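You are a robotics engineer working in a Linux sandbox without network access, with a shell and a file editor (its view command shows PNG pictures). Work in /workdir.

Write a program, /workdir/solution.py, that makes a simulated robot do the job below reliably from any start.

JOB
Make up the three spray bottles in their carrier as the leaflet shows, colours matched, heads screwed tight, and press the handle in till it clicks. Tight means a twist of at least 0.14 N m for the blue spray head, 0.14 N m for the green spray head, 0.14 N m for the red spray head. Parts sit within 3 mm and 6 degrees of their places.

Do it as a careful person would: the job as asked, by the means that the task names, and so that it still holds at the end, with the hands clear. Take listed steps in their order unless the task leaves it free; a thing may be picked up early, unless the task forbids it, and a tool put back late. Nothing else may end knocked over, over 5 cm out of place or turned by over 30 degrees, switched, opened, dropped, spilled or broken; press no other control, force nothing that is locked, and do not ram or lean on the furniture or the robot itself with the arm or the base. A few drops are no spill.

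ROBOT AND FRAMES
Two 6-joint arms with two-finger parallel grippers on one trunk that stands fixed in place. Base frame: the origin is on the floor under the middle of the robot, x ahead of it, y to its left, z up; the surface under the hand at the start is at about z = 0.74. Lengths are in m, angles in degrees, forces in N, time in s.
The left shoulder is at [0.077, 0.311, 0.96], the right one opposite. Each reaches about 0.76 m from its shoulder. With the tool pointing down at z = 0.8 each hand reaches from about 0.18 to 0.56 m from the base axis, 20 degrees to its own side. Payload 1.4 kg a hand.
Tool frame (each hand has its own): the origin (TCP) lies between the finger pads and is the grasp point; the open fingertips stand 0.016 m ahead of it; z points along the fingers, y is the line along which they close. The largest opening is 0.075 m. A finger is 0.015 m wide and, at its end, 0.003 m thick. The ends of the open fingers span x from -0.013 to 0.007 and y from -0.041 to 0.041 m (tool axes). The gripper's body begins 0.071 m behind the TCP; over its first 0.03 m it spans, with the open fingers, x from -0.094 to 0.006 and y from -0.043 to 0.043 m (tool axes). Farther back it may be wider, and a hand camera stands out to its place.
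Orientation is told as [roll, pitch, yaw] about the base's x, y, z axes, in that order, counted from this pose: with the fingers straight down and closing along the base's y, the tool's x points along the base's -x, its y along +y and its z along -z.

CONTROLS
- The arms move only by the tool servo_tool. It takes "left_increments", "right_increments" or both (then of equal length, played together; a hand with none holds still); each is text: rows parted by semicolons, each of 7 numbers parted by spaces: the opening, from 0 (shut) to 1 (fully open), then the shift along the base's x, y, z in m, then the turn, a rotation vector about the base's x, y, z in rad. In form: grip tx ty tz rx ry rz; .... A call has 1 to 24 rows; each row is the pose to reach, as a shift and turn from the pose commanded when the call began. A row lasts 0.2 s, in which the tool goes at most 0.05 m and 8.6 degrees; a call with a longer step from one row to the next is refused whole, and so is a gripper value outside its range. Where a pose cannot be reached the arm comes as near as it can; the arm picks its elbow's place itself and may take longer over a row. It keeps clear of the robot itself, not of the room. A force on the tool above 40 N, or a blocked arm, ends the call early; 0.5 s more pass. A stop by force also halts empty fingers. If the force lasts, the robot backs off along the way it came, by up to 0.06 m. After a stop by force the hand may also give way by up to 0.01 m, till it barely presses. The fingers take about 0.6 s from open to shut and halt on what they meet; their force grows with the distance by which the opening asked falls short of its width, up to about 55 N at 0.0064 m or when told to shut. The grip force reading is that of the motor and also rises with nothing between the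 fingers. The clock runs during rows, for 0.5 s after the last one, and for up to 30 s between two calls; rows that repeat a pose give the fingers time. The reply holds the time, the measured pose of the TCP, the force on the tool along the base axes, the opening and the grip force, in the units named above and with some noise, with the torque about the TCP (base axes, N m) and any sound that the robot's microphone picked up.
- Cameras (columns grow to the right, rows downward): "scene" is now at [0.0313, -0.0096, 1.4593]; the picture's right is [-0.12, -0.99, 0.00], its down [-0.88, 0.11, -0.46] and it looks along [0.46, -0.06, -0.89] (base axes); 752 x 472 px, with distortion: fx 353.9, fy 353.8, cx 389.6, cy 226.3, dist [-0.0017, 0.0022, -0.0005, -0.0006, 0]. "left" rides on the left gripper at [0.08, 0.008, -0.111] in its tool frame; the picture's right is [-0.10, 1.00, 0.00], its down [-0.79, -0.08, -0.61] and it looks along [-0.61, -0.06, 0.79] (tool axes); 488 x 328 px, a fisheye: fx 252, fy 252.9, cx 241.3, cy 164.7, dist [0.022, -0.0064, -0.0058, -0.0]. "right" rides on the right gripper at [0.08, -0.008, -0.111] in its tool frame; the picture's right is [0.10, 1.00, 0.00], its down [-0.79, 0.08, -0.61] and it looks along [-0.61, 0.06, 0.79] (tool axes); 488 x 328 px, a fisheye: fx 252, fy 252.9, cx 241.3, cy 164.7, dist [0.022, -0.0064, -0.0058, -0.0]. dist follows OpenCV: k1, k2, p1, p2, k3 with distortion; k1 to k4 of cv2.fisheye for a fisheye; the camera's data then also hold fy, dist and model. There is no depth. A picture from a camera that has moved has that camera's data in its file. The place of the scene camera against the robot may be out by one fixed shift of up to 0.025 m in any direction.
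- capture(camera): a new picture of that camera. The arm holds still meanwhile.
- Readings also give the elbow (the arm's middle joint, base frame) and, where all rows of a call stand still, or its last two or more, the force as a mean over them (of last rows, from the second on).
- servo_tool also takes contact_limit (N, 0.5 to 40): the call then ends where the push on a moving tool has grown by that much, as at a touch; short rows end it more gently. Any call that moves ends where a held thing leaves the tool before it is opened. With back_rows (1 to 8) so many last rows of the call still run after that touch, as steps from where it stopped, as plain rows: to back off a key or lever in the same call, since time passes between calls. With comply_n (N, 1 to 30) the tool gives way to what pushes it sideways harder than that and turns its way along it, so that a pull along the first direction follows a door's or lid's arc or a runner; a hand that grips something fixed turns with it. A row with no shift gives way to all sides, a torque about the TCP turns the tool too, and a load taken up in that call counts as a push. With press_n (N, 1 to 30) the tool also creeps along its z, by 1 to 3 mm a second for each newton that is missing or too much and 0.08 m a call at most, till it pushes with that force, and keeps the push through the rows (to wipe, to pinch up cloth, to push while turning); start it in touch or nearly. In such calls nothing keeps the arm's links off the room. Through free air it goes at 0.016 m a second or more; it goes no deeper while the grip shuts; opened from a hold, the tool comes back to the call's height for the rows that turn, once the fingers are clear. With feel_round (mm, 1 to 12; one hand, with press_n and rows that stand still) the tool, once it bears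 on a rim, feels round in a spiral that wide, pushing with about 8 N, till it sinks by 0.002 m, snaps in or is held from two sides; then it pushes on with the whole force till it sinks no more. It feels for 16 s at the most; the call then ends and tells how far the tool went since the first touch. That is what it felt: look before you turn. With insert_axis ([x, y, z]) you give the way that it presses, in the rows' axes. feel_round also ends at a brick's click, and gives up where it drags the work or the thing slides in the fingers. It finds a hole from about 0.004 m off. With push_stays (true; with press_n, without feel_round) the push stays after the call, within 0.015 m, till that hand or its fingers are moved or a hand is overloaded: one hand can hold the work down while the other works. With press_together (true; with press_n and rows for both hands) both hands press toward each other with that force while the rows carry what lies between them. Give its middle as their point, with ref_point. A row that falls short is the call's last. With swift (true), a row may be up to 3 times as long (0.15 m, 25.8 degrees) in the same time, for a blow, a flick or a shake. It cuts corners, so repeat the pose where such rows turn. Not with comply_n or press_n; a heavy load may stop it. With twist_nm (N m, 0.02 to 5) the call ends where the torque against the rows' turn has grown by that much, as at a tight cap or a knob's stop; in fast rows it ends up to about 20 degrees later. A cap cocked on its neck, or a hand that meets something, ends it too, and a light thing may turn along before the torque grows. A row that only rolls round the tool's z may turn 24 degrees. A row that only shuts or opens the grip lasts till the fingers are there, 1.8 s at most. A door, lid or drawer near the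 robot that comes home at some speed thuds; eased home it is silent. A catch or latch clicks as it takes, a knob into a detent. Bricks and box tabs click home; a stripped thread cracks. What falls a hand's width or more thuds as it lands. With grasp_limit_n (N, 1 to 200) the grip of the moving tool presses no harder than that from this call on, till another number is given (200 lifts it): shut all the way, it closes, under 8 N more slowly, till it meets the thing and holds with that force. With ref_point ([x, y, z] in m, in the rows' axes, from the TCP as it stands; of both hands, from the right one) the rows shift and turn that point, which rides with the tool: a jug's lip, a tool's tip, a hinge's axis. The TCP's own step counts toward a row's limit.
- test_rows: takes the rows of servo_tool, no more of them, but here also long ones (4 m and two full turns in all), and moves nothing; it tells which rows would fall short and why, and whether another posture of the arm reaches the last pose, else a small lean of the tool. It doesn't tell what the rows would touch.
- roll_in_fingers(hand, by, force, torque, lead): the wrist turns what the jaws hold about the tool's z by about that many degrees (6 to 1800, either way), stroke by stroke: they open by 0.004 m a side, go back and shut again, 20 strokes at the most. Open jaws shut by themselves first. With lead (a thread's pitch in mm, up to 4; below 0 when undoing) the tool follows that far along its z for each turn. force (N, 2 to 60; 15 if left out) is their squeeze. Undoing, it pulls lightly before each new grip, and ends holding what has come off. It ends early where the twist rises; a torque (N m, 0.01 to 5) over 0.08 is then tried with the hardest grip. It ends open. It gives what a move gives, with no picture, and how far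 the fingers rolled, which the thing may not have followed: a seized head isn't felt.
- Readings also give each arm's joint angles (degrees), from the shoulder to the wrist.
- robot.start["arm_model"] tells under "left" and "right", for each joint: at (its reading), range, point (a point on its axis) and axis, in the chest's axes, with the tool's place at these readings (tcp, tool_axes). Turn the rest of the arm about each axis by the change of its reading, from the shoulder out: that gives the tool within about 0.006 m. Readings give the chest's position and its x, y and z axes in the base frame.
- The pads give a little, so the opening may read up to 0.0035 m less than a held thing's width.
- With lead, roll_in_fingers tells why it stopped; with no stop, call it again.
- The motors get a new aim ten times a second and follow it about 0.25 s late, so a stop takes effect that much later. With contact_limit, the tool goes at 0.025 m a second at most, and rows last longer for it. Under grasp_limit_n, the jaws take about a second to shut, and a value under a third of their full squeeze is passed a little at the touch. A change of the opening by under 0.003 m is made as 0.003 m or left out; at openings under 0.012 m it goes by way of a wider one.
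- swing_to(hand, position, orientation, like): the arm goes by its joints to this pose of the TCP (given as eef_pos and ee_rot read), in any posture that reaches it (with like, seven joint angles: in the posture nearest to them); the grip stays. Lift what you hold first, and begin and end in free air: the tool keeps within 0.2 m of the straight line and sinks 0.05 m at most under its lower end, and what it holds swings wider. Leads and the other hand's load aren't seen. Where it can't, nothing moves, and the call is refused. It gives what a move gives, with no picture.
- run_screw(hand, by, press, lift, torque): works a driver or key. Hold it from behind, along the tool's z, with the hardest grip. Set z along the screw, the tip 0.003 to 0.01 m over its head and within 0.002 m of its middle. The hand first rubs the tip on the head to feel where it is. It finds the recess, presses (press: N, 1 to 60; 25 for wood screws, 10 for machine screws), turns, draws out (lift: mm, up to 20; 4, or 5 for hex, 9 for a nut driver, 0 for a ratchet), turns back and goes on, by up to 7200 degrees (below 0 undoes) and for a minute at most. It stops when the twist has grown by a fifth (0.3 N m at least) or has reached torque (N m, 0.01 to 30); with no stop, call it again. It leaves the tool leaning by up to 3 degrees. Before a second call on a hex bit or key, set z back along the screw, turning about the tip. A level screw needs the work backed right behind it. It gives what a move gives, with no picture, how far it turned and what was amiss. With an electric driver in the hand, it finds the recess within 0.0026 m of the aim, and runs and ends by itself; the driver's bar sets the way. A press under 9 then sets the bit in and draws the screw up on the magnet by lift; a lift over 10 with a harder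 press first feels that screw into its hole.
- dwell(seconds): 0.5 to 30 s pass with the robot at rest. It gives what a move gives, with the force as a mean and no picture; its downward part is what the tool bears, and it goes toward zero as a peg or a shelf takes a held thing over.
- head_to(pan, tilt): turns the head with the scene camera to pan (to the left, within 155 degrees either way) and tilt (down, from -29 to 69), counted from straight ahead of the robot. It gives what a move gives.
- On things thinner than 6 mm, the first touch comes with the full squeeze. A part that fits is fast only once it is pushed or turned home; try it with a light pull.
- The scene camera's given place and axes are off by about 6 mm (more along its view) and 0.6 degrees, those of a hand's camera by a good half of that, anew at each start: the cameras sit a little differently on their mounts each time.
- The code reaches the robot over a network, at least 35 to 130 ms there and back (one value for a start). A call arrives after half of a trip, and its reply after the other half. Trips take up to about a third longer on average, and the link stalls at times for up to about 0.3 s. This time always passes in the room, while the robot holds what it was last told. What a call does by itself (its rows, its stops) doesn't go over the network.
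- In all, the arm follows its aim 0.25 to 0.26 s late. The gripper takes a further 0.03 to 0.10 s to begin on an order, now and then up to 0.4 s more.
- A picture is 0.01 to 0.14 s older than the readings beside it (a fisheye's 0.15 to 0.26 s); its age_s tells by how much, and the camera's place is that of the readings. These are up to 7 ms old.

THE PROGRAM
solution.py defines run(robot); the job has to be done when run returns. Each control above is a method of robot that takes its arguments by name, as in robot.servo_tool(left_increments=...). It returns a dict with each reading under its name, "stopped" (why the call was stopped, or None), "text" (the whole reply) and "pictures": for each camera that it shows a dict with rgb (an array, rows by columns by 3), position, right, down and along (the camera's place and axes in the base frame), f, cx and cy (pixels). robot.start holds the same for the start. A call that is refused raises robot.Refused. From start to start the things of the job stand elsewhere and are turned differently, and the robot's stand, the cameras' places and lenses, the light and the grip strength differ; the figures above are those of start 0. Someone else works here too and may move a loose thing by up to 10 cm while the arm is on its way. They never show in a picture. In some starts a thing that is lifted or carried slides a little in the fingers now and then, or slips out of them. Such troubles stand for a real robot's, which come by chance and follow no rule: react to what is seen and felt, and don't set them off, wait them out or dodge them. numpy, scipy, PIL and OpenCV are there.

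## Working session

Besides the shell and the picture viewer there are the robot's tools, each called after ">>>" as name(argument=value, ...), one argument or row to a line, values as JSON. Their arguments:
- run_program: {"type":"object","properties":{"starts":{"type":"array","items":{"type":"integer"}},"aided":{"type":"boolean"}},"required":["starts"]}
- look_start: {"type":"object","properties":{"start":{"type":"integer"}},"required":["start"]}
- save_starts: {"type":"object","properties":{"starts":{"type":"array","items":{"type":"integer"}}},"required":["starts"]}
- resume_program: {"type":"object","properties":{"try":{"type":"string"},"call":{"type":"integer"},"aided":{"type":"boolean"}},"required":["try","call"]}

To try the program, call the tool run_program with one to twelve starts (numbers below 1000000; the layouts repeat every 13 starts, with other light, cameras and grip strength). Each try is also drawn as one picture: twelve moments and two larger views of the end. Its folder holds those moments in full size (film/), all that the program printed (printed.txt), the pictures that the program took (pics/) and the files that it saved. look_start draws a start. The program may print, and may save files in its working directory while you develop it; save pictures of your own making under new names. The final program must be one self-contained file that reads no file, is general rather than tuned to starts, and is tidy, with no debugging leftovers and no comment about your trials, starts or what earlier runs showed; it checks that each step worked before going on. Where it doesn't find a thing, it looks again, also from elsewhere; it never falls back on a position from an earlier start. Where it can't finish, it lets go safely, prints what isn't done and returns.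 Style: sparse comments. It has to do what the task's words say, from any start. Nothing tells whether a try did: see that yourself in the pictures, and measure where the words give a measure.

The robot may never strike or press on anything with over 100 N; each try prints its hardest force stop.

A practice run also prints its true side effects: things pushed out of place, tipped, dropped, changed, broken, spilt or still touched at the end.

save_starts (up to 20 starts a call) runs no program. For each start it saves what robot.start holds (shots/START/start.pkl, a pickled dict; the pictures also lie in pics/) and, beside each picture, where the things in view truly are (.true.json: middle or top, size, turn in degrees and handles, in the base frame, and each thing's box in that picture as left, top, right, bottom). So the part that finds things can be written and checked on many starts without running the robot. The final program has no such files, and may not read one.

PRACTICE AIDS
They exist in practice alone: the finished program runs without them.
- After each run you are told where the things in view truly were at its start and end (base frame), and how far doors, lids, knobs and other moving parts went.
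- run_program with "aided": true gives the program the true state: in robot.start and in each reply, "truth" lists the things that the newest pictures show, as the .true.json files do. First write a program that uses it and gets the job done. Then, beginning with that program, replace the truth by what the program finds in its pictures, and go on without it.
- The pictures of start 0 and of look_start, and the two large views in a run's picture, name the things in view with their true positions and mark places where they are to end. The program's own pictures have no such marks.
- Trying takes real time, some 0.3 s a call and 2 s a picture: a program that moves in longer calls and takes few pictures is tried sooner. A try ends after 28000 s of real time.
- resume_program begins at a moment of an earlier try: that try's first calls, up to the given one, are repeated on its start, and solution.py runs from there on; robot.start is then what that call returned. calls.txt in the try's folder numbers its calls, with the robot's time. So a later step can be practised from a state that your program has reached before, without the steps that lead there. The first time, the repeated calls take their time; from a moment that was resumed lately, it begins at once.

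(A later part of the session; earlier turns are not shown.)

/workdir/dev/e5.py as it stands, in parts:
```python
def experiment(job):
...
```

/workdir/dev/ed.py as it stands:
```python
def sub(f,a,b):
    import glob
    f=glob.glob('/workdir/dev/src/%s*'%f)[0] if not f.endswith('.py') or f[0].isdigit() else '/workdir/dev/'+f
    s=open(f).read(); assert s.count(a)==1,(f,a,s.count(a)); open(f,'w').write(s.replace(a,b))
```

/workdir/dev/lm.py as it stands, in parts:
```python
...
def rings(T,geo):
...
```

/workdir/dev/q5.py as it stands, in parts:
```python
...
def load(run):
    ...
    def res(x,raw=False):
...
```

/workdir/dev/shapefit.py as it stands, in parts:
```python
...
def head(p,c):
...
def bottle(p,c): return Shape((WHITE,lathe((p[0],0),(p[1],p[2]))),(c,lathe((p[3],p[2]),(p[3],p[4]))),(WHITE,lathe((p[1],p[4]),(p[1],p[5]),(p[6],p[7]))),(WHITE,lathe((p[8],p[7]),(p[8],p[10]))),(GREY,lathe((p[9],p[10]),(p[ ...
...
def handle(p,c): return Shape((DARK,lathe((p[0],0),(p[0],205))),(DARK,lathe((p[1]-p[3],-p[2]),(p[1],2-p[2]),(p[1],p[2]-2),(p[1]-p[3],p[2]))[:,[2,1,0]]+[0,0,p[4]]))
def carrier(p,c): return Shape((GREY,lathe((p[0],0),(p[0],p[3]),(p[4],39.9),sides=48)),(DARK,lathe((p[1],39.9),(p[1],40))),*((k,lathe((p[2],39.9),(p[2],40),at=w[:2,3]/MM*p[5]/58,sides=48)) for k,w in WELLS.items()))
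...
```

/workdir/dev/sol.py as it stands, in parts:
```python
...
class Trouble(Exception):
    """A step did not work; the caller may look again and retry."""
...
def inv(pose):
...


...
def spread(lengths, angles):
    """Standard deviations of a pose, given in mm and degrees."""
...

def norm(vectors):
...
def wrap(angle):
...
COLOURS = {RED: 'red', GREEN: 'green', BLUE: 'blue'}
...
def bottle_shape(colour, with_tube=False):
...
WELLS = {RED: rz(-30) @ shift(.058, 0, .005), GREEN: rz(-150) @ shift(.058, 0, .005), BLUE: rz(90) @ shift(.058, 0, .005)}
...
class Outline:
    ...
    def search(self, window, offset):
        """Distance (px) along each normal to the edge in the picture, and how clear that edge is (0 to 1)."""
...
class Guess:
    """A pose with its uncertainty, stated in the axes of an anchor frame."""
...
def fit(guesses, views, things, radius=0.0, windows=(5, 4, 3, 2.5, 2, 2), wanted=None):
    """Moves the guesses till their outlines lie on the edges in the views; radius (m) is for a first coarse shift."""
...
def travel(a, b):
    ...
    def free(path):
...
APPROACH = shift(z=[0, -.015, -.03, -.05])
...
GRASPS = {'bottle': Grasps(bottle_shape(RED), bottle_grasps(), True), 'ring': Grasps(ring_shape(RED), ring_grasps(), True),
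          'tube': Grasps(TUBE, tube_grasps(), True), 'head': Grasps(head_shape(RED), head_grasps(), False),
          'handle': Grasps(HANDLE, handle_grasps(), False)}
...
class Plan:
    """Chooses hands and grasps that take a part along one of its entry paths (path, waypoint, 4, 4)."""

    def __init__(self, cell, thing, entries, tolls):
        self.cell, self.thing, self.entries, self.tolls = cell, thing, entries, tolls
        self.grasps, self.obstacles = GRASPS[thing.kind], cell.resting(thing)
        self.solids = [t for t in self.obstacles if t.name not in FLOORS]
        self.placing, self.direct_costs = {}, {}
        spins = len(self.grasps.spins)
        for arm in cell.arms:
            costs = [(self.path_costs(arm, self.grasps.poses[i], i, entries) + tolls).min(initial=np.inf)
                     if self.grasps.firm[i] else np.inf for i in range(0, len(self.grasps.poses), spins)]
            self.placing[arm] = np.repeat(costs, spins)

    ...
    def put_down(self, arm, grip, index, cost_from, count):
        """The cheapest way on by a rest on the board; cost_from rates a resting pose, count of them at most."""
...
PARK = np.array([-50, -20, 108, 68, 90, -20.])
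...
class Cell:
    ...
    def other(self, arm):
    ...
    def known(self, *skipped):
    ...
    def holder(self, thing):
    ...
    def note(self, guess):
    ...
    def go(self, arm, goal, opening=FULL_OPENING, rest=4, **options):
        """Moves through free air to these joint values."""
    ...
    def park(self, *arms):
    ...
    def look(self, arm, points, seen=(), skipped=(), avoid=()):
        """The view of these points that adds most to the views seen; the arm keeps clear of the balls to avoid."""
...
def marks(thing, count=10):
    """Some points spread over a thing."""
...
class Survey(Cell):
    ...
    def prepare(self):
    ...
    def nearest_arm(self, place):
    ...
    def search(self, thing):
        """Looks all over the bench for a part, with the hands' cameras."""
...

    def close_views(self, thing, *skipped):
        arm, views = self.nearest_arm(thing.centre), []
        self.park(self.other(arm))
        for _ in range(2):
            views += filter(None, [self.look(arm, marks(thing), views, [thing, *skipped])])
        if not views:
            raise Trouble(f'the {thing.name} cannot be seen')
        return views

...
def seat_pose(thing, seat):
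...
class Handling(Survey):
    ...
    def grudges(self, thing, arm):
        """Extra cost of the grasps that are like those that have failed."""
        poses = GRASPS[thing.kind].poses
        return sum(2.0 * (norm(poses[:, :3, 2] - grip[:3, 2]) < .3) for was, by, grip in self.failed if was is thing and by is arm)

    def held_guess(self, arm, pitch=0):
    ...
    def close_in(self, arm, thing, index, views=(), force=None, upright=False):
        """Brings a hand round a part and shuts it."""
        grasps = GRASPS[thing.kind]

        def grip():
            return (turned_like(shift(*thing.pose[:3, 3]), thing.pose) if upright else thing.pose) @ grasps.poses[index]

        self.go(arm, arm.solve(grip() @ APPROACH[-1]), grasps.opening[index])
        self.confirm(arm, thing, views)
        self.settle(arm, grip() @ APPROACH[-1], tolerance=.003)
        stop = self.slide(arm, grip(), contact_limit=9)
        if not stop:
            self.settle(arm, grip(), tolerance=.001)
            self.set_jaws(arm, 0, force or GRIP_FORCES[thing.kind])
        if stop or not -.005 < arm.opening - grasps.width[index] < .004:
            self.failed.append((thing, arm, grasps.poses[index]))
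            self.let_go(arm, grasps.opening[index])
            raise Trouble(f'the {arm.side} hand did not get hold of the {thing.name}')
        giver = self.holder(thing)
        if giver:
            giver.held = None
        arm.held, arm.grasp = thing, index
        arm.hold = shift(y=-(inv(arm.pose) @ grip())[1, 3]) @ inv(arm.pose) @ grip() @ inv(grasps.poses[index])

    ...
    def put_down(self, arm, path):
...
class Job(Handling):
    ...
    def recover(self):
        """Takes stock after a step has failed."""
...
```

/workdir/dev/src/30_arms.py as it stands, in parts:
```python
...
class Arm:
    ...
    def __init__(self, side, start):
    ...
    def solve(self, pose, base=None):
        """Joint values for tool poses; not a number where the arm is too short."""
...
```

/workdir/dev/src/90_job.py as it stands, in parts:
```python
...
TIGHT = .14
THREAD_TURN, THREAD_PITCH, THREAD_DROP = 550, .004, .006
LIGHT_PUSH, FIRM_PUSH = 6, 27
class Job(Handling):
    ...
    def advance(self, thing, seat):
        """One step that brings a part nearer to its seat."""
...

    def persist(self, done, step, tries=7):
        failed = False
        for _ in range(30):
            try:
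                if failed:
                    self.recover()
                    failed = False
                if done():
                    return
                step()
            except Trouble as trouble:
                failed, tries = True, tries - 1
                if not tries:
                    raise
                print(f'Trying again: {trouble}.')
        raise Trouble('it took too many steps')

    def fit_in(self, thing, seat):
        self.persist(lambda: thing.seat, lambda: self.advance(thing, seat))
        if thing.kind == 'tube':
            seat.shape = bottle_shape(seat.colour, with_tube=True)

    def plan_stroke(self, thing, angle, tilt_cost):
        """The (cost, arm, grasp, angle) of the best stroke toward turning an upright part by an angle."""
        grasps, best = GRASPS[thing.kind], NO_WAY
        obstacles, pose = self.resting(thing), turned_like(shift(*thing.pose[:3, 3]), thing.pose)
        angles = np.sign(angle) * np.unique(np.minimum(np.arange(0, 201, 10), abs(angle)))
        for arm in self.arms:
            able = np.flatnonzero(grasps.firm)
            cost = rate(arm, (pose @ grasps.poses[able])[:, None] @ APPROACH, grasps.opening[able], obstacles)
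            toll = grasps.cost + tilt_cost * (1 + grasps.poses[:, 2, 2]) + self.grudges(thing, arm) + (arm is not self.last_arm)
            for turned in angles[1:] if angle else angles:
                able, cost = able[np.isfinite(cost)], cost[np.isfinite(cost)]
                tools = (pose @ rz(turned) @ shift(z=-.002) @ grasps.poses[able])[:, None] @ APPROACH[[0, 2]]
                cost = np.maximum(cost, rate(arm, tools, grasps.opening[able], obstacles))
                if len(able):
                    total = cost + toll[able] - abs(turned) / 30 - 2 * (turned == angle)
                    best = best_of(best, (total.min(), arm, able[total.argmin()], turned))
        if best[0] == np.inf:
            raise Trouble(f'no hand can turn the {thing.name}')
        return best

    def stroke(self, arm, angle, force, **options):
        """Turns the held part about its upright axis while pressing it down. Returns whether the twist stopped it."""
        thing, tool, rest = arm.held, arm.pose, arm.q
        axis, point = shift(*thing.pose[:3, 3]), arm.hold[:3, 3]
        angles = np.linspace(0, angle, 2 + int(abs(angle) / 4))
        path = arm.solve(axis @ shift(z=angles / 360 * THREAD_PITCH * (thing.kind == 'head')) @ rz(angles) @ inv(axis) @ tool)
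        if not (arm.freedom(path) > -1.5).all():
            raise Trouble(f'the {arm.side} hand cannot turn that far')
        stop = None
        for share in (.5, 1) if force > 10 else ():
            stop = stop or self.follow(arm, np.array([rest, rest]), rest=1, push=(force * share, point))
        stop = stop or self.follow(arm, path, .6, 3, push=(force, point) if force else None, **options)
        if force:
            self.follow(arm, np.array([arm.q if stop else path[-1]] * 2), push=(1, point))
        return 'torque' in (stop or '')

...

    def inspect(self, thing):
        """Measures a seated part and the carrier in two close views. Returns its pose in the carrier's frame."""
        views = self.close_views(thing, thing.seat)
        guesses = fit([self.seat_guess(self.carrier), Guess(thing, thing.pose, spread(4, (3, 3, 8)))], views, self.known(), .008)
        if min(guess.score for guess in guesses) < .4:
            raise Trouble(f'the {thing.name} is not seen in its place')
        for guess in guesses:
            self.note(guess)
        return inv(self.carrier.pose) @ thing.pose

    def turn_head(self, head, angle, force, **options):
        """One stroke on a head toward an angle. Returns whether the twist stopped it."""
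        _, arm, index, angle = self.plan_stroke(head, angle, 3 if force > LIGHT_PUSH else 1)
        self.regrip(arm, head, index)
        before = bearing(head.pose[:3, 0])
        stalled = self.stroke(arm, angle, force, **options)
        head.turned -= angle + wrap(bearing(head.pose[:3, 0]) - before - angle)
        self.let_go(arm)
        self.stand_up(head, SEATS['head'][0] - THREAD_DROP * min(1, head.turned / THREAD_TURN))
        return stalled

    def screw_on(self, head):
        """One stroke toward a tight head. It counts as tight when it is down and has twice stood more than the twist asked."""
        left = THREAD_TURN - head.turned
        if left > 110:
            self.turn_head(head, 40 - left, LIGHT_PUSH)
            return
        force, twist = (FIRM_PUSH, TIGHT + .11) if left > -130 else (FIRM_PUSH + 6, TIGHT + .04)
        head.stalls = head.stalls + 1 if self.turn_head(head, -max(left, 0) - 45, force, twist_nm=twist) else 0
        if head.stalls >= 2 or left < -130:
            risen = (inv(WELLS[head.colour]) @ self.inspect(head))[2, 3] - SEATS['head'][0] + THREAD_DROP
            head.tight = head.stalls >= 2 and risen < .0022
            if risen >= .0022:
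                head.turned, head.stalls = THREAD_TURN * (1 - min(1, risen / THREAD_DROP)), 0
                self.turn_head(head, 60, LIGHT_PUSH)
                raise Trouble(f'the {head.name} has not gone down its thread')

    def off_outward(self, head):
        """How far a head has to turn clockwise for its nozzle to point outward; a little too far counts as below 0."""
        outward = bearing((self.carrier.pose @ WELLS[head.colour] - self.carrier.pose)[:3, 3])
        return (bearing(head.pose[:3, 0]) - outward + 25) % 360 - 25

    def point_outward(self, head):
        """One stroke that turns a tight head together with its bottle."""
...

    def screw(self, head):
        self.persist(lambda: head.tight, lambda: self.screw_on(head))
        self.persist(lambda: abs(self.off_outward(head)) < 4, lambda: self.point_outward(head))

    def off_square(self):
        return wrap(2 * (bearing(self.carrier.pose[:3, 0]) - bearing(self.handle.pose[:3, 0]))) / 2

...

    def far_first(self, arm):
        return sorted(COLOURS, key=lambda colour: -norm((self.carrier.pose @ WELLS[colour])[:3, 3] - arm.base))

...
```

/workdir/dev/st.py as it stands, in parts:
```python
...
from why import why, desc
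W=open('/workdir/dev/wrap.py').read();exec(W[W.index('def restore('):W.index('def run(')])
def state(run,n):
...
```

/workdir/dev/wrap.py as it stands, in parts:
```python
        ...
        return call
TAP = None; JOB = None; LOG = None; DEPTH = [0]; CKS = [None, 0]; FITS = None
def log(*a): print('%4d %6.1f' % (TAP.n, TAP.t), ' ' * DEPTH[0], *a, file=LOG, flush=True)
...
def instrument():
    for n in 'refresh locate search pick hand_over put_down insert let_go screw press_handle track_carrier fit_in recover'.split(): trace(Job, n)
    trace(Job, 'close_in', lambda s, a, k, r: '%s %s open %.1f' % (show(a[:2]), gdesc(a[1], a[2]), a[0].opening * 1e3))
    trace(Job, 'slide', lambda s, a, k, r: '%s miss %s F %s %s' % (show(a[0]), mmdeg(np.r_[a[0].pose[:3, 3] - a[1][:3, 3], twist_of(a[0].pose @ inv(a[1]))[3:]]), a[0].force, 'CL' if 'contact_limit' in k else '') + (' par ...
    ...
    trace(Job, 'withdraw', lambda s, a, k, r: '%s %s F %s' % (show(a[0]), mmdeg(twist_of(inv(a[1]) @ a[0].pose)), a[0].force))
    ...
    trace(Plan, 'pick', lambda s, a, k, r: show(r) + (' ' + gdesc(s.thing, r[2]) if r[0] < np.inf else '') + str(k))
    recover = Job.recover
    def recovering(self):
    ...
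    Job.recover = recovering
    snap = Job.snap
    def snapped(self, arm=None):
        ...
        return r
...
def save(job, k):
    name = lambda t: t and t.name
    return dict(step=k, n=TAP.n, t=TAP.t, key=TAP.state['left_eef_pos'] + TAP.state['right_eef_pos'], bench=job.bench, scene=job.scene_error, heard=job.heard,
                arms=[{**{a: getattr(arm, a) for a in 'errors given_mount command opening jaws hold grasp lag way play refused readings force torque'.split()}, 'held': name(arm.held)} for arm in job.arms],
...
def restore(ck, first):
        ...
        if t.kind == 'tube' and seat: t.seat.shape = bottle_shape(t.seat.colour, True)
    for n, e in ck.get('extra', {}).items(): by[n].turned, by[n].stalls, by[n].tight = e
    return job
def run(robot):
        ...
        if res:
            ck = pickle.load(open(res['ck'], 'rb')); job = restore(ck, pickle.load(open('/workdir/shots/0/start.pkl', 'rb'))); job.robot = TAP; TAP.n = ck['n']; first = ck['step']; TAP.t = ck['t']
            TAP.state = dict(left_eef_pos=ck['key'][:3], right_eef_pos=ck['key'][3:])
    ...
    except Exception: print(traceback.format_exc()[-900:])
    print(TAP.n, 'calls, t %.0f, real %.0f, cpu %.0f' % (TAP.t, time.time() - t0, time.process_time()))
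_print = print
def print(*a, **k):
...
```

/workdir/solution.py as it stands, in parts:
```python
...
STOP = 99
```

```bash
cd /workdir/runs; for s in 0 1 2 3 6 7 8 12; do echo "== $s"; grep -h "fit measure_hold" 032_start$s/log.txt | python -c "
import sys,re
for l in sys.stdin:
    m=re.search(r'measure_hold (.*?) ([\d.-]+)/(\d+) \[(.*?)\]',l)
    v=[float(x) for x in m.group(4).split()]
    import math
    if math.hypot(*v[:3])>3.5 or math.hypot(*v[3:])>5: print(l.strip()[:150])
"; done
```

```text
== 0
82  145.6    fit measure_hold red bottle 0.83/385 [-0.6  0.8 -0.8  2.   0.8 -6.3] | carrier 0.66/577 [-0.2 -0.1 -0.3 -0.1  0.  -0.1]
137  246.2    fit measure_hold blue bottle 0.27/133 [ 1.  -6.8  0.2 -5.5  2.2 -2.1]
137  246.2    fit measure_hold blue bottle 0.46/156 [ 19.   -1.7  -2.3  -1.1 -18.1   1.8]
137  246.2    fit measure_hold blue bottle 0.20/97 [-3.8  1.1 -4.8  1.9 10.4  0.7]
137  246.2    fit measure_hold blue bottle 0.18/151 [ 19.5  -6.1  -7.9  -4.8 -15.7   2.5]
141  252.2    fit measure_hold blue bottle 0.46/166 [ 8.7 -5.4 -3.3 -2.6 -4.9 -1. ] | carrier 0.70/258 [-0.3  0.1 -1.4  0.1 -0.1 -0.1]
141  252.2    fit measure_hold blue bottle 0.12/94 [-5.4  2.9 -3.7  2.9  5.1 -1. ] | carrier 0.68/362 [-0.2 -0.1 -1.4  0.  -0.1 -0.1]
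141  252.2    fit measure_hold blue bottle 0.21/127 [ 7.2 -8.6 -3.1 -6.5 -5.8  1.3] | carrier 0.64/219 [-0.   0.6 -1.3  0.  -0.  -0.2]
220  397.9    fit measure_hold green ring 0.60/100 [-0.4  1.8  2.6  5.5  0.3  0.7] | green bottle 0.49/63 [ 1.1 -2.7  1.4  0.6  0.3  0. ]
220  397.9    fit measure_hold green ring 0.60/100 [-2.3  7.   3.4 21.8  6.3  1.1] | green bottle 0.49/63 [ 1.2 -2.7  1.4  0.6  0.3  0. ]
220  397.9    fit measure_hold green ring 0.62/98 [  1.5  -3.    0.1 -10.9  -6.1  -0.1] | green bottle 0.49/63 [ 1.2 -2.6  1.4  0.6  0.3  0. ]
220  397.9    fit measure_hold green ring 0.57/111 [-4.7 13.1  1.8 31.7 11.2 -0.2] | green bottle 0.50/60 [ 1.1 -2.8  1.3  0.6  0.3  0. ]
220  397.9    fit measure_hold green ring 0.51/109 [  2.9  -7.4  -4.2 -17.7  -7.4   0.8] | green bottle 0.49/55 [ 0.7 -2.6  1.7  0.7  0.5  0. ]
222  399.9    fit measure_hold green ring 0.65/107 [-1.7  4.8 -0.  11.4  4.8 -2.1] | green bottle 0.55/36 [-0.2  0.6 -1.  -0.1 -0.1 -0. ]
222  399.9    fit measure_hold green ring 0.56/111 [ 1.2 -4.3 -0.8 -3.2  0.1  0.3] | green bottle 0.53/36 [ 0.7  0.2 -0.4 -0.1  0.2  0. ]
222  399.9    fit measure_hold green ring 0.61/111 [-3.7 10.   0.8 27.8 10.6 -2.1] | green bottle 0.68/61 [-1.   3.9 -0.5  3.   0.7  0. ]
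222  399.9    fit measure_hold green ring 0.58/112 [  2.4  -8.2  -5.3 -23.1  -6.3   0.7] | green bottle 0.52/36 [ 0.7  0.1 -0.4 -0.   0.2  0. ]
385  717.7    fit measure_hold blue head 0.66/79 [-6.6  2.1 -5.4  9.   9.5 -7.1]
385  717.7    fit measure_hold blue head 0.62/75 [  4.9  -3.5   4.6 -11.3  -9.3   5.5]
385  717.7    fit measure_hold blue head 0.72/78 [-10.9  -0.9 -13.2  17.4  18.7 -15.5]
393  737.4    fit measure_hold blue head 0.82/302 [ 2.7  0.4  0.9  3.2 -8.7 -1.2] | blue bottle 0.60/145 [-2.2 -0.9  1.7 -0.4 -0.8  0. ]
763 1492.4    fit measure_hold handle 0.87/157 [-1.   5.1  1.3  1.3  0.4  0.7]
771 1515.4    fit measure_hold handle 0.82/598 [ 5.2  1.4 -1.8  0.5 -1.7 -0.9] | carrier 0.73/671 [ 0.8 -1.4 -1.2  0.2  0.1  0.2]
== 1
148  275.3    fit measure_hold blue bottle 0.49/165 [-17.8   4.7  -0.7   3.8  15.3   0.4]
148  275.3    fit measure_hold blue bottle 0.43/168 [ 16.4  -4.9  -2.4  -5.3 -17.6  -0.3]
148  275.3    fit measure_hold blue bottle 0.21/108 [-4.5  2.5 -5.1  3.7 10.   0.7]
148  275.3    fit measure_hold blue bottle 0.17/186 [ 24.9  -7.8 -11.9  -7.3 -23.5   0.1]
186  348.9    fit measure_hold red ring 0.61/158 [-4.4  3.1 -0.5  9.8 13.5 -1. ] | red bottle 0.58/232 [0.3 1.  0.1 0.1 0.  0.1]
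186  348.9    fit measure_hold red ring 0.61/155 [  3.   -2.6   1.8 -11.3 -13.6   0.1] | red bottle 0.58/232 [ 0.4  0.8 -0.1  0.2  0.1  0. ]
186  348.9    fit measure_hold red ring 0.20/191 [-5.5  4.9 -2.6  9.6 10.5  1.2] | red bottle 0.58/233 [ 0.3  0.8  0.2 -0.1  0.   0. ]
186  348.9    fit measure_hold red ring 0.15/179 [ 5.4 -4.3 -6.3  2.   2.5  1.1] | red bottle 0.52/204 [-0.2  1.   0.5  0.1  0.2  0. ]
212  392.7    fit measure_hold green ring 0.55/98 [-2.9  2.3 -2.6 10.5 12.4 -0.3]
212  392.7    fit measure_hold green ring 0.53/97 [  3.7  -3.1  -0.4 -11.9 -14.4  -1. ]
212  392.7    fit measure_hold green ring 0.22/114 [-5.2  3.1 -5.   4.5  8.4 -1.8]
212  392.7    fit measure_hold green ring 0.32/132 [-0.3  1.3 -4.9  0.3 -0.9 -0.5]
581 1136.5    fit measure_hold blue head 0.63/285 [ -4.    2.    3.5  -6.3 -15.8   0.9] | blue bottle 0.39/181 [-4.1  0.4  2.7  0.6 -0.1  0. ]
581 1136.5    fit measure_hold blue head 0.63/285 [ 5.5 -2.4 -3.4  8.5 16.9  1.3] | blue bottle 0.39/180 [-4.1  0.3  2.7  0.5 -0.1  0. ]
581 1136.5    fit measure_hold blue head 0.62/285 [ -6.9   2.9   9.8 -15.6 -35.8  -0.5] | blue bottle 0.39/180 [-3.9  0.6  2.7  0.7 -0.2  0. ]
581 1136.5    fit measure_hold blue head 0.05/249 [ 4.3 -3.3  2.7  8.9 12.7  1.7] | blue bottle 0.36/172 [-2.8  0.7 -1.6  1.3 -0.6  0. ]
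733 1474.5    fit measure_hold green head 0.47/60 [-0.6 -1.7 -2.2  0.9  4.4 -3.8]
733 1474.5    fit measure_hold green head 0.49/60 [ 1.3  2.   2.7 -2.7 -4.8  5.3]
733 1474.5    fit measure_hold green head 0.61/86 [-2.9 -3.1 -6.7 -0.2  5.9 -3.2]
737 1484.0    fit measure_hold green head 0.43/160 [ 2.8 -1.9 -1.4 -0.9  3.1 -7.4]
737 1484.0    fit measure_hold green head 0.35/212 [-0.  -9.6 -0.4 -0.2  1.8 -3.6]
737 1484.0    fit measure_hold green head 0.64/136 [ 6.1 -0.6  0.3 -0.1 -1.2 -6.8]
737 1484.0    fit measure_hold green head 0.20/151 [-0.3 -1.1  0.2  0.9  0.5  6.9]
737 1484.0    fit measure_hold green head 0.70/150 [ 6.9  2.2  1.4 -0.1 -3.6  3.8]
863 1761.3    fit measure_hold handle 0.73/370 [ 4.7  6.  -1.3  3.6 -1.9  2. ] | carrier 0.71/438 [-1.1 -1.  -0.5  0.4  0.1  0.2]
== 2
78  131.3    fit measure_hold blue bottle 0.54/180 [-14.6  -4.1  -3.   -4.4  15.3   0.8]
78  131.3    fit measure_hold blue bottle 0.52/181 [ 18.8   4.6  -3.8   4.3 -17.1   0.1]
78  131.3    fit measure_hold blue bottle 0.27/79 [ 8.5  0.8  7.5 -0.  -3.2 -0.8]
78  131.3    fit measure_hold blue bottle 0.20/117 [ 9.9 -3.9 -1.4 -2.4 -9.8  3.4]
109  192.7    fit measure_hold red bottle 0.25/151 [ 6.4  0.3  6.3  0.3 -5.2  0.6]
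109  192.7    fit measure_hold red bottle 0.62/181 [ 16.2  -6.3  -3.2  -6.3 -16.7   1.2]
109  192.7    fit measure_hold red bottle 0.32/110 [ 9.1  5.2 -0.3  3.4 -8.  -5.2]
529 1024.0    fit measure_hold green head 0.55/105 [-8.4 -0.1  2.9  0.8 15.2  1.1]
529 1024.0    fit measure_hold green head 0.61/107 [  7.5  -0.3  -3.2   0.6 -15.6   1.3]
529 1024.0    fit measure_hold green head 0.38/108 [ 9.2 -0.6  0.3 -1.9 -5.9  0.1]
== 3
93  174.9    fit measure_hold green bottle 0.25/163 [-0.6  3.4 -0.7  0.2 -1.3 -0.6]
93  174.9    fit measure_hold green bottle 0.39/99 [-2.4  3.9  0.4  2.6 -1.7  2.6]
100  191.4    fit measure_hold green bottle 0.26/178 [ 5.4 -4.7 -1.  -3.9 -3.6 -0.1] | carrier 0.68/534 [-1.4 -0.3  0.5  0.3  0.4 -0. ]
100  191.4    fit measure_hold green bottle 0.16/162 [-0.4  2.7  0.2  2.2 -4.7 -4.1] | carrier 0.71/461 [-1.9 -1.7  0.7  0.3  0.4 -0.4]
160  300.1    fit measure_hold red bottle 0.24/156 [-9.   8.2 -1.9  0.4  2.3  4.7]
160  300.1    fit measure_hold red bottle 0.33/102 [-5.   2.   0.8  4.5 -2.8  1.8]
160  300.1    fit measure_hold red bottle 0.25/129 [ 4.2 -1.4  0.4 -0.1  0.9 -0.1]
160  300.1    fit measure_hold red bottle 0.25/117 [ 4.  -6.5  2.1  2.  -0.7  0.6]
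196  372.5    fit measure_hold blue bottle 0.53/151 [ 4.7 17.2  2.2 15.4 -4.1  1.4]
196  372.5    fit measure_hold blue bottle 0.41/152 [ -5.  -17.1  -1.8 -17.5   4.8   0.7]
196  372.5    fit measure_hold blue bottle 0.36/64 [-1.1 -8.4  1.5 -1.3 -0.8  1.1]
196  372.5    fit measure_hold blue bottle 0.19/159 [ -9.5 -11.1  -6.7  -3.6   5.9   3.8]
200  381.5    fit measure_hold blue bottle 0.67/259 [-0.3 -0.1 -4.4  0.5 -1.8  1.6] | carrier 0.68/434 [ 1.9 -1.3 -0.9 -0.5 -0.2 -0.3]
400  781.5    fit measure_hold dip tube 3 0.37/234 [  4.7   7.9   2.2   2.5 -10.5  -0.5] | blue bottle 0.49/189 [ 0.9  0.   0.1 -0.7  1.4 -0. ]
400  781.5    fit measure_hold dip tube 3 0.38/231 [ 5.9  1.2  3.9  3.1 -1.8 -2.1] | blue bottle 0.45/185 [-5.6 -2.7 -0.2 -0.3  1.1 -0. ]
400  781.5    fit measure_hold dip tube 3 0.37/180 [-10.8   7.9  -3.8  -1.2  -0.2  -0.7] | blue bottle 0.50/191 [ 0.1  0.1  1.1 -0.4  1.2 -0. ]
400  781.5    fit measure_hold dip tube 3 0.40/236 [10.5 -7.9 -0.2 -1.5 -2.5 -1. ] | blue bottle 0.50/183 [ 0.2 -0.1 -0.1 -0.5  1.2 -0. ]
== 6
== 7
154  277.0    fit measure_hold blue bottle 0.24/136 [-1.4 -5.5 -2.4 -6.7 -2.2  1.5]
154  277.0    fit measure_hold blue bottle 0.20/173 [-5.7 -0.8 -1.7  1.2  7.2 -0.7]
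154  277.0    fit measure_hold blue bottle 0.21/61 [-2.9  3.3  3.4  0.3 -1.3 -0.9]
154  277.0    fit measure_hold blue bottle 0.13/175 [-14.4   1.2  -5.8  -1.3   7.2  -5.3]
163  295.6    fit measure_hold blue bottle 0.38/339 [-0.8  3.7 -4.   7.3  1.6 -0.4] | carrier 0.65/628 [ 1.7  0.8  0.7 -0.2  0.5 -0. ]
163  295.6    fit measure_hold blue bottle 0.41/346 [  2.6 -10.7  -4.2  -5.4  -1.8   1.3] | carrier 0.64/555 [ 1.7  0.9  0.4 -0.4  0.4 -0.1]
163  295.6    fit measure_hold blue bottle 0.32/271 [-1.2  3.9 -9.6 12.4  3.2 -0.1] | carrier 0.61/709 [ 1.8  0.9  0.6 -0.2  0.5 -0. ]
163  295.6    fit measure_hold blue bottle 0.29/370 [  3.8 -13.2  -7.2  -6.8  -0.6  -1.8] | carrier 0.60/510 [ 1.6  0.8 -0.  -0.3  0.4 -0.2]
350  662.0    fit measure_hold dip tube 3 0.61/85 [-9.8 -5.3 -3.8 -5.   8.1  1.1]
350  662.0    fit measure_hold dip tube 3 0.59/70 [2.9 2.9 2.4 0.2 0.3 0.3]
350  662.0    fit measure_hold dip tube 3 0.45/49 [ 1.6  2.4  2.6  2.2 -2.2  0.5]
350  662.0    fit measure_hold dip tube 3 0.60/70 [ 22.7  17.4  -9.   12.4 -16.3   0.3]
== 8
77  138.6    fit measure_hold blue bottle 0.66/95 [-10.9  -0.6  -2.4  -0.3  13.3  -0.7]
83  151.7    fit measure_hold blue bottle 0.78/393 [-3.   3.6 -1.   3.7  3.  -2.5] | carrier 0.76/806 [-0.1 -0.5 -1.1 -0.1  0.1 -0.4]
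323  617.6    fit measure_hold dip tube 2 0.69/72 [-2.9 -2.4  0.3 -1.6  1.7  0.2]
350  676.0    fit measure_hold dip tube 3 0.80/78 [-3.6  1.1  0.2  0.9  2.6 -0.3]
400  780.8    fit measure_hold blue head 0.64/288 [-0.7  5.3 -6.8 18.7  4.   0.9] | blue bottle 0.40/107 [-0.3  1.8 -1.6 -0.6  0.9 -0. ]
400  780.8    fit measure_hold blue head 0.65/288 [  1.9  -8.2   4.3 -16.4  -3.    1.1] | blue bottle 0.39/111 [-0.3  1.9 -1.6 -0.6  0.8 -0. ]
400  780.8    fit measure_hold blue head 0.26/357 [-1.9  5.6 -9.1 11.9  2.3 -2.2] | blue bottle 0.29/120 [-0.9  3.3 -0.9 -0.7  1.1 -0. ]
400  780.8    fit measure_hold blue head 0.16/318 [-1.3 -6.   1.6 -5.1  3.5 -5. ] | blue bottle 0.32/116 [ 0.4  2.  -1.9 -0.4  0.3  0. ]
569 1119.1    fit measure_hold green head 0.53/62 [-0.6 -2.  -8.9 -2.6 13.5 -2.1]
569 1119.1    fit measure_hold green head 0.54/66 [  3.5   3.9   6.9   5.1 -16.4   7.2]
569 1119.1    fit measure_hold green head 0.38/48 [ -9.1  -1.6   2.6   2.7 -11.3   3.3]
569 1119.1    fit measure_hold green head 0.32/59 [ 6.7  3.   4.7  1.1 -5.6  2.9]
582 1150.7    fit measure_hold green head 0.52/51 [-4.1 -2.2 -3.2 -1.   4.6 -6.7]
703 1396.1    fit measure_hold red head 0.61/224 [  1.9   5.2  -5.3 -14.8   9.1   3.5]
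703 1396.1    fit measure_hold red head 0.40/220 [ 0.1 -1.7  3.1  2.4 -2.7 -1.4]
703 1396.1    fit measure_hold red head 0.28/217 [  1.4   4.2 -10.3  -7.8   8.9  -0.5]
703 1396.1    fit measure_hold red head 0.23/217 [ 1.1  2.6  2.7  0.1 -0.2  2.5]
712 1413.6    fit measure_hold red head 0.90/94 [ 1.6 -2.4 -2.3  0.1  0.4  0. ]
718 1426.5    fit measure_hold red head 0.80/368 [-1.1  2.8  2.  -1.  -0.8  1.1] | red bottle 0.56/229 [-1.6  1.1 -0.4 -1.4  0.   0.1]
838 1687.5    fit measure_hold handle 0.69/255 [ 2.2  2.8 -0.2  1.6 -1.1 -0.3] | carrier 0.71/554 [ 0.9  0.3  0.8  0.5  0.1 -0.2]
== 12
189  350.6    fit measure_hold blue ring 0.63/147 [-4.5 -0.8 -2.4 -3.2 18.2 -1.3] | blue bottle 0.57/261 [-0.2  0.6 -0.1 -0.9 -0.7  0. ]
189  350.6    fit measure_hold blue ring 0.22/166 [-6.6 -1.8 -0.2 -2.6 12.6 -0.9] | blue bottle 0.57/260 [ 0.   1.2 -0.3 -0.9 -0.7  0. ]
189  350.6    fit measure_hold blue ring 0.46/161 [  6.3   1.    1.2   2.8 -18.9   2.3] | blue bottle 0.58/261 [-0.5  0.7 -0.1 -0.8 -0.6  0. ]
217  398.1    fit measure_hold red ring 0.49/115 [-1.  -1.4 -1.5 -3.   4.9 -2.3]
217  398.1    fit measure_hold red ring 0.47/67 [-2.8 -3.4 -4.8 -4.8  8.8 -2.8]
223  410.2    fit measure_hold red ring 0.69/239 [  0.8  -0.6   2.5  -7.5 -10.8  -0.3] | red bottle 0.51/234 [ 0.7  1.4 -0.1 -0.6  0.1 -0.1]
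294  539.5    fit measure_hold dip tube 1 0.66/68 [-16.9  -5.1  -5.3  -4.5  13.6   1. ]
294  539.5    fit measure_hold dip tube 1 0.64/66 [ 20.8   8.   -0.1   6.8 -18.4   0.3]
294  539.5    fit measure_hold dip tube 1 0.67/72 [-23.6  -6.2 -17.7  -6.5  20.9   1.5]
294  539.5    fit measure_hold dip tube 1 0.70/63 [ 26.2   8.2  -8.2   7.5 -22.5   1.8]
302  555.8    fit measure_hold dip tube 1 0.48/178 [ 4.8  1.3  0.8  1.  -3.9  0.7] | blue bottle 0.54/188 [ 0.7  0.3 -0.2  0.6 -0.4 -0. ]
302  555.8    fit measure_hold dip tube 1 0.80/190 [-4.2  2.4 -3.1  1.9  2.6  0.6] | blue bottle 0.55/187 [ 1.1  1.   0.2  0.6 -0.5 -0. ]
404  755.3    fit measure_hold blue head 0.47/141 [-1.8 -2.1  8.5  1.8  2.8  1.3]
404  755.3    fit measure_hold blue head 0.51/135 [  3.2   0.1  -3.8  -8.  -15.8  -6.7]
404  755.3    fit measure_hold blue head 0.45/140 [-8.4  0.8 11.8 11.4 18.8  7. ]
404  755.3    fit measure_hold blue head 0.10/160 [-0.7  2.  -5.3 -0.8  0.6  1.4]
```

```bash
cd /workdir/dev; python - <<'E'
from ed import sub
sub('10','import math\nfrom itertools','import math\nfrom functools import partial\nfrom itertools')
# grudges
sub('80','''        """Extra cost of the grasps that are like those that have failed."""
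        poses = GRASPS[thing.kind].poses
        return sum(2.0 * (norm(poses[:, :3, 2] - grip[:3, 2]) < .3) for was, by, grip in self.failed if was is thing and by is arm)
''','''        """Extra cost of the grasps that are like those that have failed on a part where it is."""
        poses = GRASPS[thing.kind].poses
        return sum(2.0 * (norm(poses[:, :3, 2] - grip[:3, 2]) < .3) for was, place, by, grip in self.failed
                   if was is thing and by is arm and (self.holder(thing) or norm(place - thing.centre) < .015))
''')
sub('80','''        self.go(arm, arm.solve(grip() @ APPROACH[-1]), grasps.opening[index])
''','''        self.failed.append((thing, thing.centre, arm, grasps.poses[index]))
        self.go(arm, arm.solve(grip() @ APPROACH[-1]), grasps.opening[index])
''')
sub('80','''            self.failed.append((thing, arm, grasps.poses[index]))
''','')
sub('80','''        giver = self.holder(thing)
        if giver:''','''        self.failed.pop()
        giver = self.holder(thing)
        if giver:''')
sub('70','''    def close_views(self, thing, *skipped):
        arm, views = self.nearest_arm(thing.centre), []
        self.park(self.other(arm))
        for _ in range(2):
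            views += filter(None, [self.look(arm, marks(thing), views, [thing, *skipped])])
''','''    def close_views(self, thing, *also):
        """Two views of a thing, and of what else is to show with it."""
        arm, views = self.nearest_arm(thing.centre), []
        points = np.vstack([marks(thing), *(marks(other, 5) for other in also)])
        self.park(self.other(arm))
        for _ in range(2):
            views += filter(None, [self.look(arm, points, views, [thing, *also])])
''')
s=open('src/90_job.py').read()
a=s.index('    def inspect(');b=s.index('    def turn_head(')
s=s[:a]+'''    def inspect(self, thing):
        """Measures a seated part, its seat and the carrier in two close views. Returns its pose over its seat."""
        chain = [self.carrier] + [thing.seat] * (thing.seat is not self.carrier)
        views = self.close_views(thing, thing.seat)
        guesses = [*map(self.seat_guess, chain), Guess(thing, thing.pose, spread(4, (3, 3, 8)))]
        fit(guesses, views, self.known(), .008)
        if min(guess.score for guess in guesses[-2:]) < .35:
            raise Trouble(f'the {thing.name} is not seen in its place')
        for guess in guesses:
            if guess.score > .3:
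                self.note(guess)
        return inv(seat_pose(thing, thing.seat)) @ thing.pose

'''+s[b:]
a=s.index('        force, twist = (FIRM_PUSH');b=s.index('    def off_outward(')
s=s[:a]+'''        if head.stalls < 2:
            force, twist = (FIRM_PUSH, TIGHT + .11) if left > -130 else (FIRM_PUSH + 6, TIGHT + .04)
            head.stalls = head.stalls + 1 if self.turn_head(head, -max(left, 0) - 45, force, twist_nm=twist) else 0
        if head.stalls >= 2 or left < -130:
            risen = self.inspect(head)[2, 3] + THREAD_DROP
            head.tight = head.stalls >= 2 and risen < .0027
            if risen >= .0027:
                head.turned, head.stalls = THREAD_TURN * (1 - min(1, risen / THREAD_DROP)), 0
                self.turn_head(head, 60, LIGHT_PUSH)
                raise Trouble(f'the {head.name} has not gone down its thread')

'''+s[b:]
a=s.index('    def screw(self');b=s.index('    def off_square(')
s=s[:a]+s[b:]
a=s.index('    def fit_in(');b=s.index('    def plan_stroke(')
s=s[:a]+s[b:]
a=s.index('    def far_first(')
s=s[:a]+'''    def fit_in(self, thing, seat):
        self.persist(lambda: thing.seat, lambda: self.advance(thing, seat))

    def fit_tube(self, bottle):
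        tube = min(self.tubes, key=lambda tube: (tube.seat is not bottle, tube.seat is not None, not self.holder(tube)))
        self.fit_in(tube, bottle)
        bottle.shape = bottle_shape(bottle.colour, with_tube=True)

    def fit_head(self, head):
        self.fit_in(head, self.bottles[head.colour])
        self.persist(lambda: head.tight, lambda: self.screw_on(head))
        self.persist(lambda: abs(self.off_outward(head)) < 4, lambda: self.point_outward(head))

    def fit_handle(self):
        self.fit_in(self.handle, self.carrier)
        self.persist(lambda: self.handle.tight, self.press_handle, 4)

    def far_first(self, arm):
        return sorted(COLOURS, key=lambda colour: -norm((self.carrier.pose @ WELLS[colour])[:3, 3] - arm.base))

    def stages(self):
        """The leaflet's steps in their order, each as tasks whose order is free."""
        left, right = self.arms
        yield [partial(self.fit_in, self.bottles[colour], self.carrier) for colour in self.far_first(left)]
        yield [partial(self.fit_in, self.rings[colour], self.bottles[colour]) for colour in self.far_first(left)]
        yield [partial(self.fit_tube, self.bottles[colour]) for colour in self.far_first(left)]
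        yield [partial(self.fit_head, self.heads[colour]) for colour in self.far_first(right)]
        yield [self.fit_handle]

    def make_up(self):
        for tasks in self.stages():
            spare = len(tasks)
            while tasks:
                task = tasks.pop(0)
                try:
                    task()
                except Trouble as trouble:
                    if not spare:
                        raise
                    print(f'Left for later: {trouble}.')
                    tasks, spare = tasks + [task], spare - 1
                    self.free_hands()

    def free_hands(self):
        """Sets down whatever is held and draws the arms back."""
        def step():
            arm = next(arm for arm in self.arms if arm.held)
            cost, _, *details = Plan(self, arm.held).put_down(arm, inv(arm.hold), arm.grasp, lambda rest: 0, 4)
            if cost == np.inf:
                raise Trouble(f'there is no place to set the {arm.held.name} down')
            self.put_down(arm, *details)

        self.persist(lambda: not any(arm.held for arm in self.arms), step, 3, failed=True)
        self.persist(lambda: all(travel(arm.q, PARK) <= 8 for arm in self.arms), lambda: self.park(*self.arms), 3)

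    def undone(self):
        parts = [*self.bottles.values(), *self.rings.values(), *self.tubes, *self.heads.values(), self.handle]
        return ([f'the {part.name} is not in its place' for part in parts if not part.seat]
                + [f'the {part.name} is not fast' for part in parts[-4:] if part.seat and not part.tight])


def run(robot):
    job = Job(robot)
    for part in (job.prepare, job.make_up, job.free_hands):
        try:
            if part == job.prepare or job.bench is not None:
                part()
        except Trouble as trouble:
            print(f'Stopped: {trouble}.')
    undone = job.undone()
    print('Not done: ' + '; '.join(undone) + '.' if undone else 'Done.')
'''
s=s.replace('''    def persist(self, done, step, tries=7):
        failed = False
''','''    def persist(self, done, step, tries=6, failed=False):
''')
open('src/90_job.py','w').write(s)
sub('55','def __init__(self, cell, thing, entries, tolls):','def __init__(self, cell, thing, entries=np.zeros((0, 1, 4, 4)), tolls=0):')
E
grep -n "close_views" src/*.py
```

```text
src/70_survey.py:172:    def close_views(self, thing, *also):
src/70_survey.py:187:        centre, views, poses = thing.centre, self.close_views(thing), [thing.pose]
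src/90_job.py:57:        if not self.check_seated(thing, seat, views) and not self.check_seated(thing, seat, self.close_views(thing, seat)):
src/90_job.py:136:        views = self.close_views(thing, thing.seat)
```

```bash
cd /workdir/dev; python - <<'E'
from ed import sub
s=open('src/90_job.py').read()
a=s.index('def run(robot):')
s=s[:a]+'''def run(robot):
    job = Job(robot)
    try:
        job.prepare()
        try:
            job.make_up()
        finally:
            job.free_hands()
    except Trouble as trouble:
        print(f'Stopped: {trouble}.')
    undone = job.undone()
    print('Not done: ' + '; '.join(undone) + '.' if undone else 'Done.')
'''
open('src/90_job.py','w').write(s)
w=open('wrap.py').read()
w=w.replace("'refresh locate search pick hand_over put_down insert let_go screw press_handle track_carrier fit_in recover'","'refresh locate search pick hand_over put_down insert let_go press_handle track_carrier fit_in recover free_hands'")
a=w.index("    recover = Job.recover");b=w.index("    snap = Job.snap")
w=w[:a]+'''    def checkpoint(name):
        f = getattr(Job, name)
        def g(self, *a):
            pickle.dump(dict(save(self, name), trouble=True) if name == 'recover' else save(self, name), CKS[0]); CKS[0].flush(); log('=====', name, *map(show, a))
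            if STOP(self): raise Stop()
            return f(self, *a)
        setattr(Job, name, g)
    for n in 'advance screw_on point_outward press_handle recover'.split(): checkpoint(n)
'''+w[b:]
w=w.replace("TAP = None; JOB","class Stop(BaseException): pass\nSTOP = lambda job: False\nplain_run = run\nTAP = None; JOB")
w=w.replace("heard=job.heard,","heard=job.heard, failed=[(t.name, p, a.side, g) for t, p, a, g in job.failed],")
w=w.replace("    for n, e in ck.get('extra'","    job.failed = [(by[t], p, job.arms[a == 'right'], g) for t, p, a, g in ck.get('failed', [])]\n    for n, e in ck.get('extra'")
a=w.index("    try:\n        if res:");b=w.index("    print(TAP.n, 'calls")
w=w[:a]+'''    try:
        if res:
            ck = pickle.load(open(res[json.dumps(np.round(robot.start['t'], 1))], 'rb')); job = restore(ck, pickle.load(open('/workdir/shots/0/start.pkl', 'rb'))); job.robot = TAP; TAP.n = ck['n']; TAP.t = ck['t']
            TAP.state = dict(left_eef_pos=ck['key'][:3], right_eef_pos=ck['key'][3:])
            if 'experiment' in globals(): experiment(job)
            else:
                if 'trouble' in ck: job.recover()
                job.make_up(); job.free_hands(); print('undone', job.undone())
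        elif 'experiment' in globals():
            job = Job(TAP); job.prepare(); experiment(job)
        else: plain_run(TAP)
    except Stop: print('STOP')
    except Exception: print(traceback.format_exc()[-900:])
'''+w[b:]
w=w.replace("res[json.dumps(np.round(robot.start['t'], 1))]","res['ck']")
w=w.replace("def run(robot):\n    global","def halt(self):\n    import sys\n    if not isinstance(sys.exc_info()[1], Stop): FREE(self)\nFREE = Job.free_hands; Job.free_hands = halt\ndef run(robot):\n    global")
open('wrap.py','w').write(w)
E
cat > rs.py <<'E'
import sys,pickle,json
run,n=sys.argv[1],int(sys.argv[2]);f=open(f'/workdir/runs/{run}/ck.pkl','rb');ck=None
while True:
    try: c=pickle.load(f)
    except Exception: break
    if c['n']<=n and (ck is None or c['n']>ck['n']): ck=c
pickle.dump(ck,open('/workdir/dev/resume.pkl','wb'));json.dump(dict(ck='/workdir/dev/resume.pkl'),open('/workdir/dev/resume.json','w'));print('call',ck['n'],'t',ck['t'],ck['step'])
E
cat > mk.sh <<'E'
#!/bin/bash
cd /workdir && dev/build.sh && (cat dev/sol.py dev/wrap.py; echo "STOP = lambda job: ${1:-False}") > solution.py && python -c "import solution" && rm -rf __pycache__
E
sed -i "s/W.index('def run(')/W.index('def halt(')/" st.py
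./mk.sh; python lint.py; export OMP_NUM_THREADS=1; python lay.py 3 6
```

```text
unused local lathe ring
unused local loft angles
unused local __init__ rest
unused local finger_balls z
unused local detect sigma
unused local detect_bench bench
unused local misses pose
unused local genexpr floor
unused local follow marks
unused local settle attempt
unused local look scene
unused local look balls
unused local genexpr kind
unused local genexpr build
long 1146 133
long 1556 142
{'bottle': 1548, 'ring': 2952, 'tube': 1512, 'head': 1022, 'handle': 772}
3 12s gbo 4.4L w52 t75 | rbo 4.7L w52 t105>w25 t60 | bbo 0.7L w25 t10 | gri 7.2L w7 t22>w39 t-130 | rri 1.0L w39 t-20 | bri 1.0L w39 t-30 | dtu 1.5L w12 t50 | dtu 1.5L w12 t30 | dtu 1.4L w12 t30 | rhe 4.3R w33 t135>w24 t60 | ghe 7.1R w33 t-75>w24 t50 | bhe 2.2R w33 t-60 | hha 0.6R w21 t33
6 12s gbo 4.6L w52 t90>w25 t10 | bbo 0.7L w25 t60 | rbo 0.6L w25 t70 | gri 1.0R w39 t20 | bri 1.1R w39 t30 | rri 1.0R w39 t20 | dtu 1.6R w12 t50 | dtu 1.5L w12 t50 | dtu 1.5L w12 t40 | ghe 2.5R w33 t-60 | rhe 2.4R w33 t-60 | bhe 7.0R w33 t-90>w24 t40 | hha 1.0R w21 t21
```

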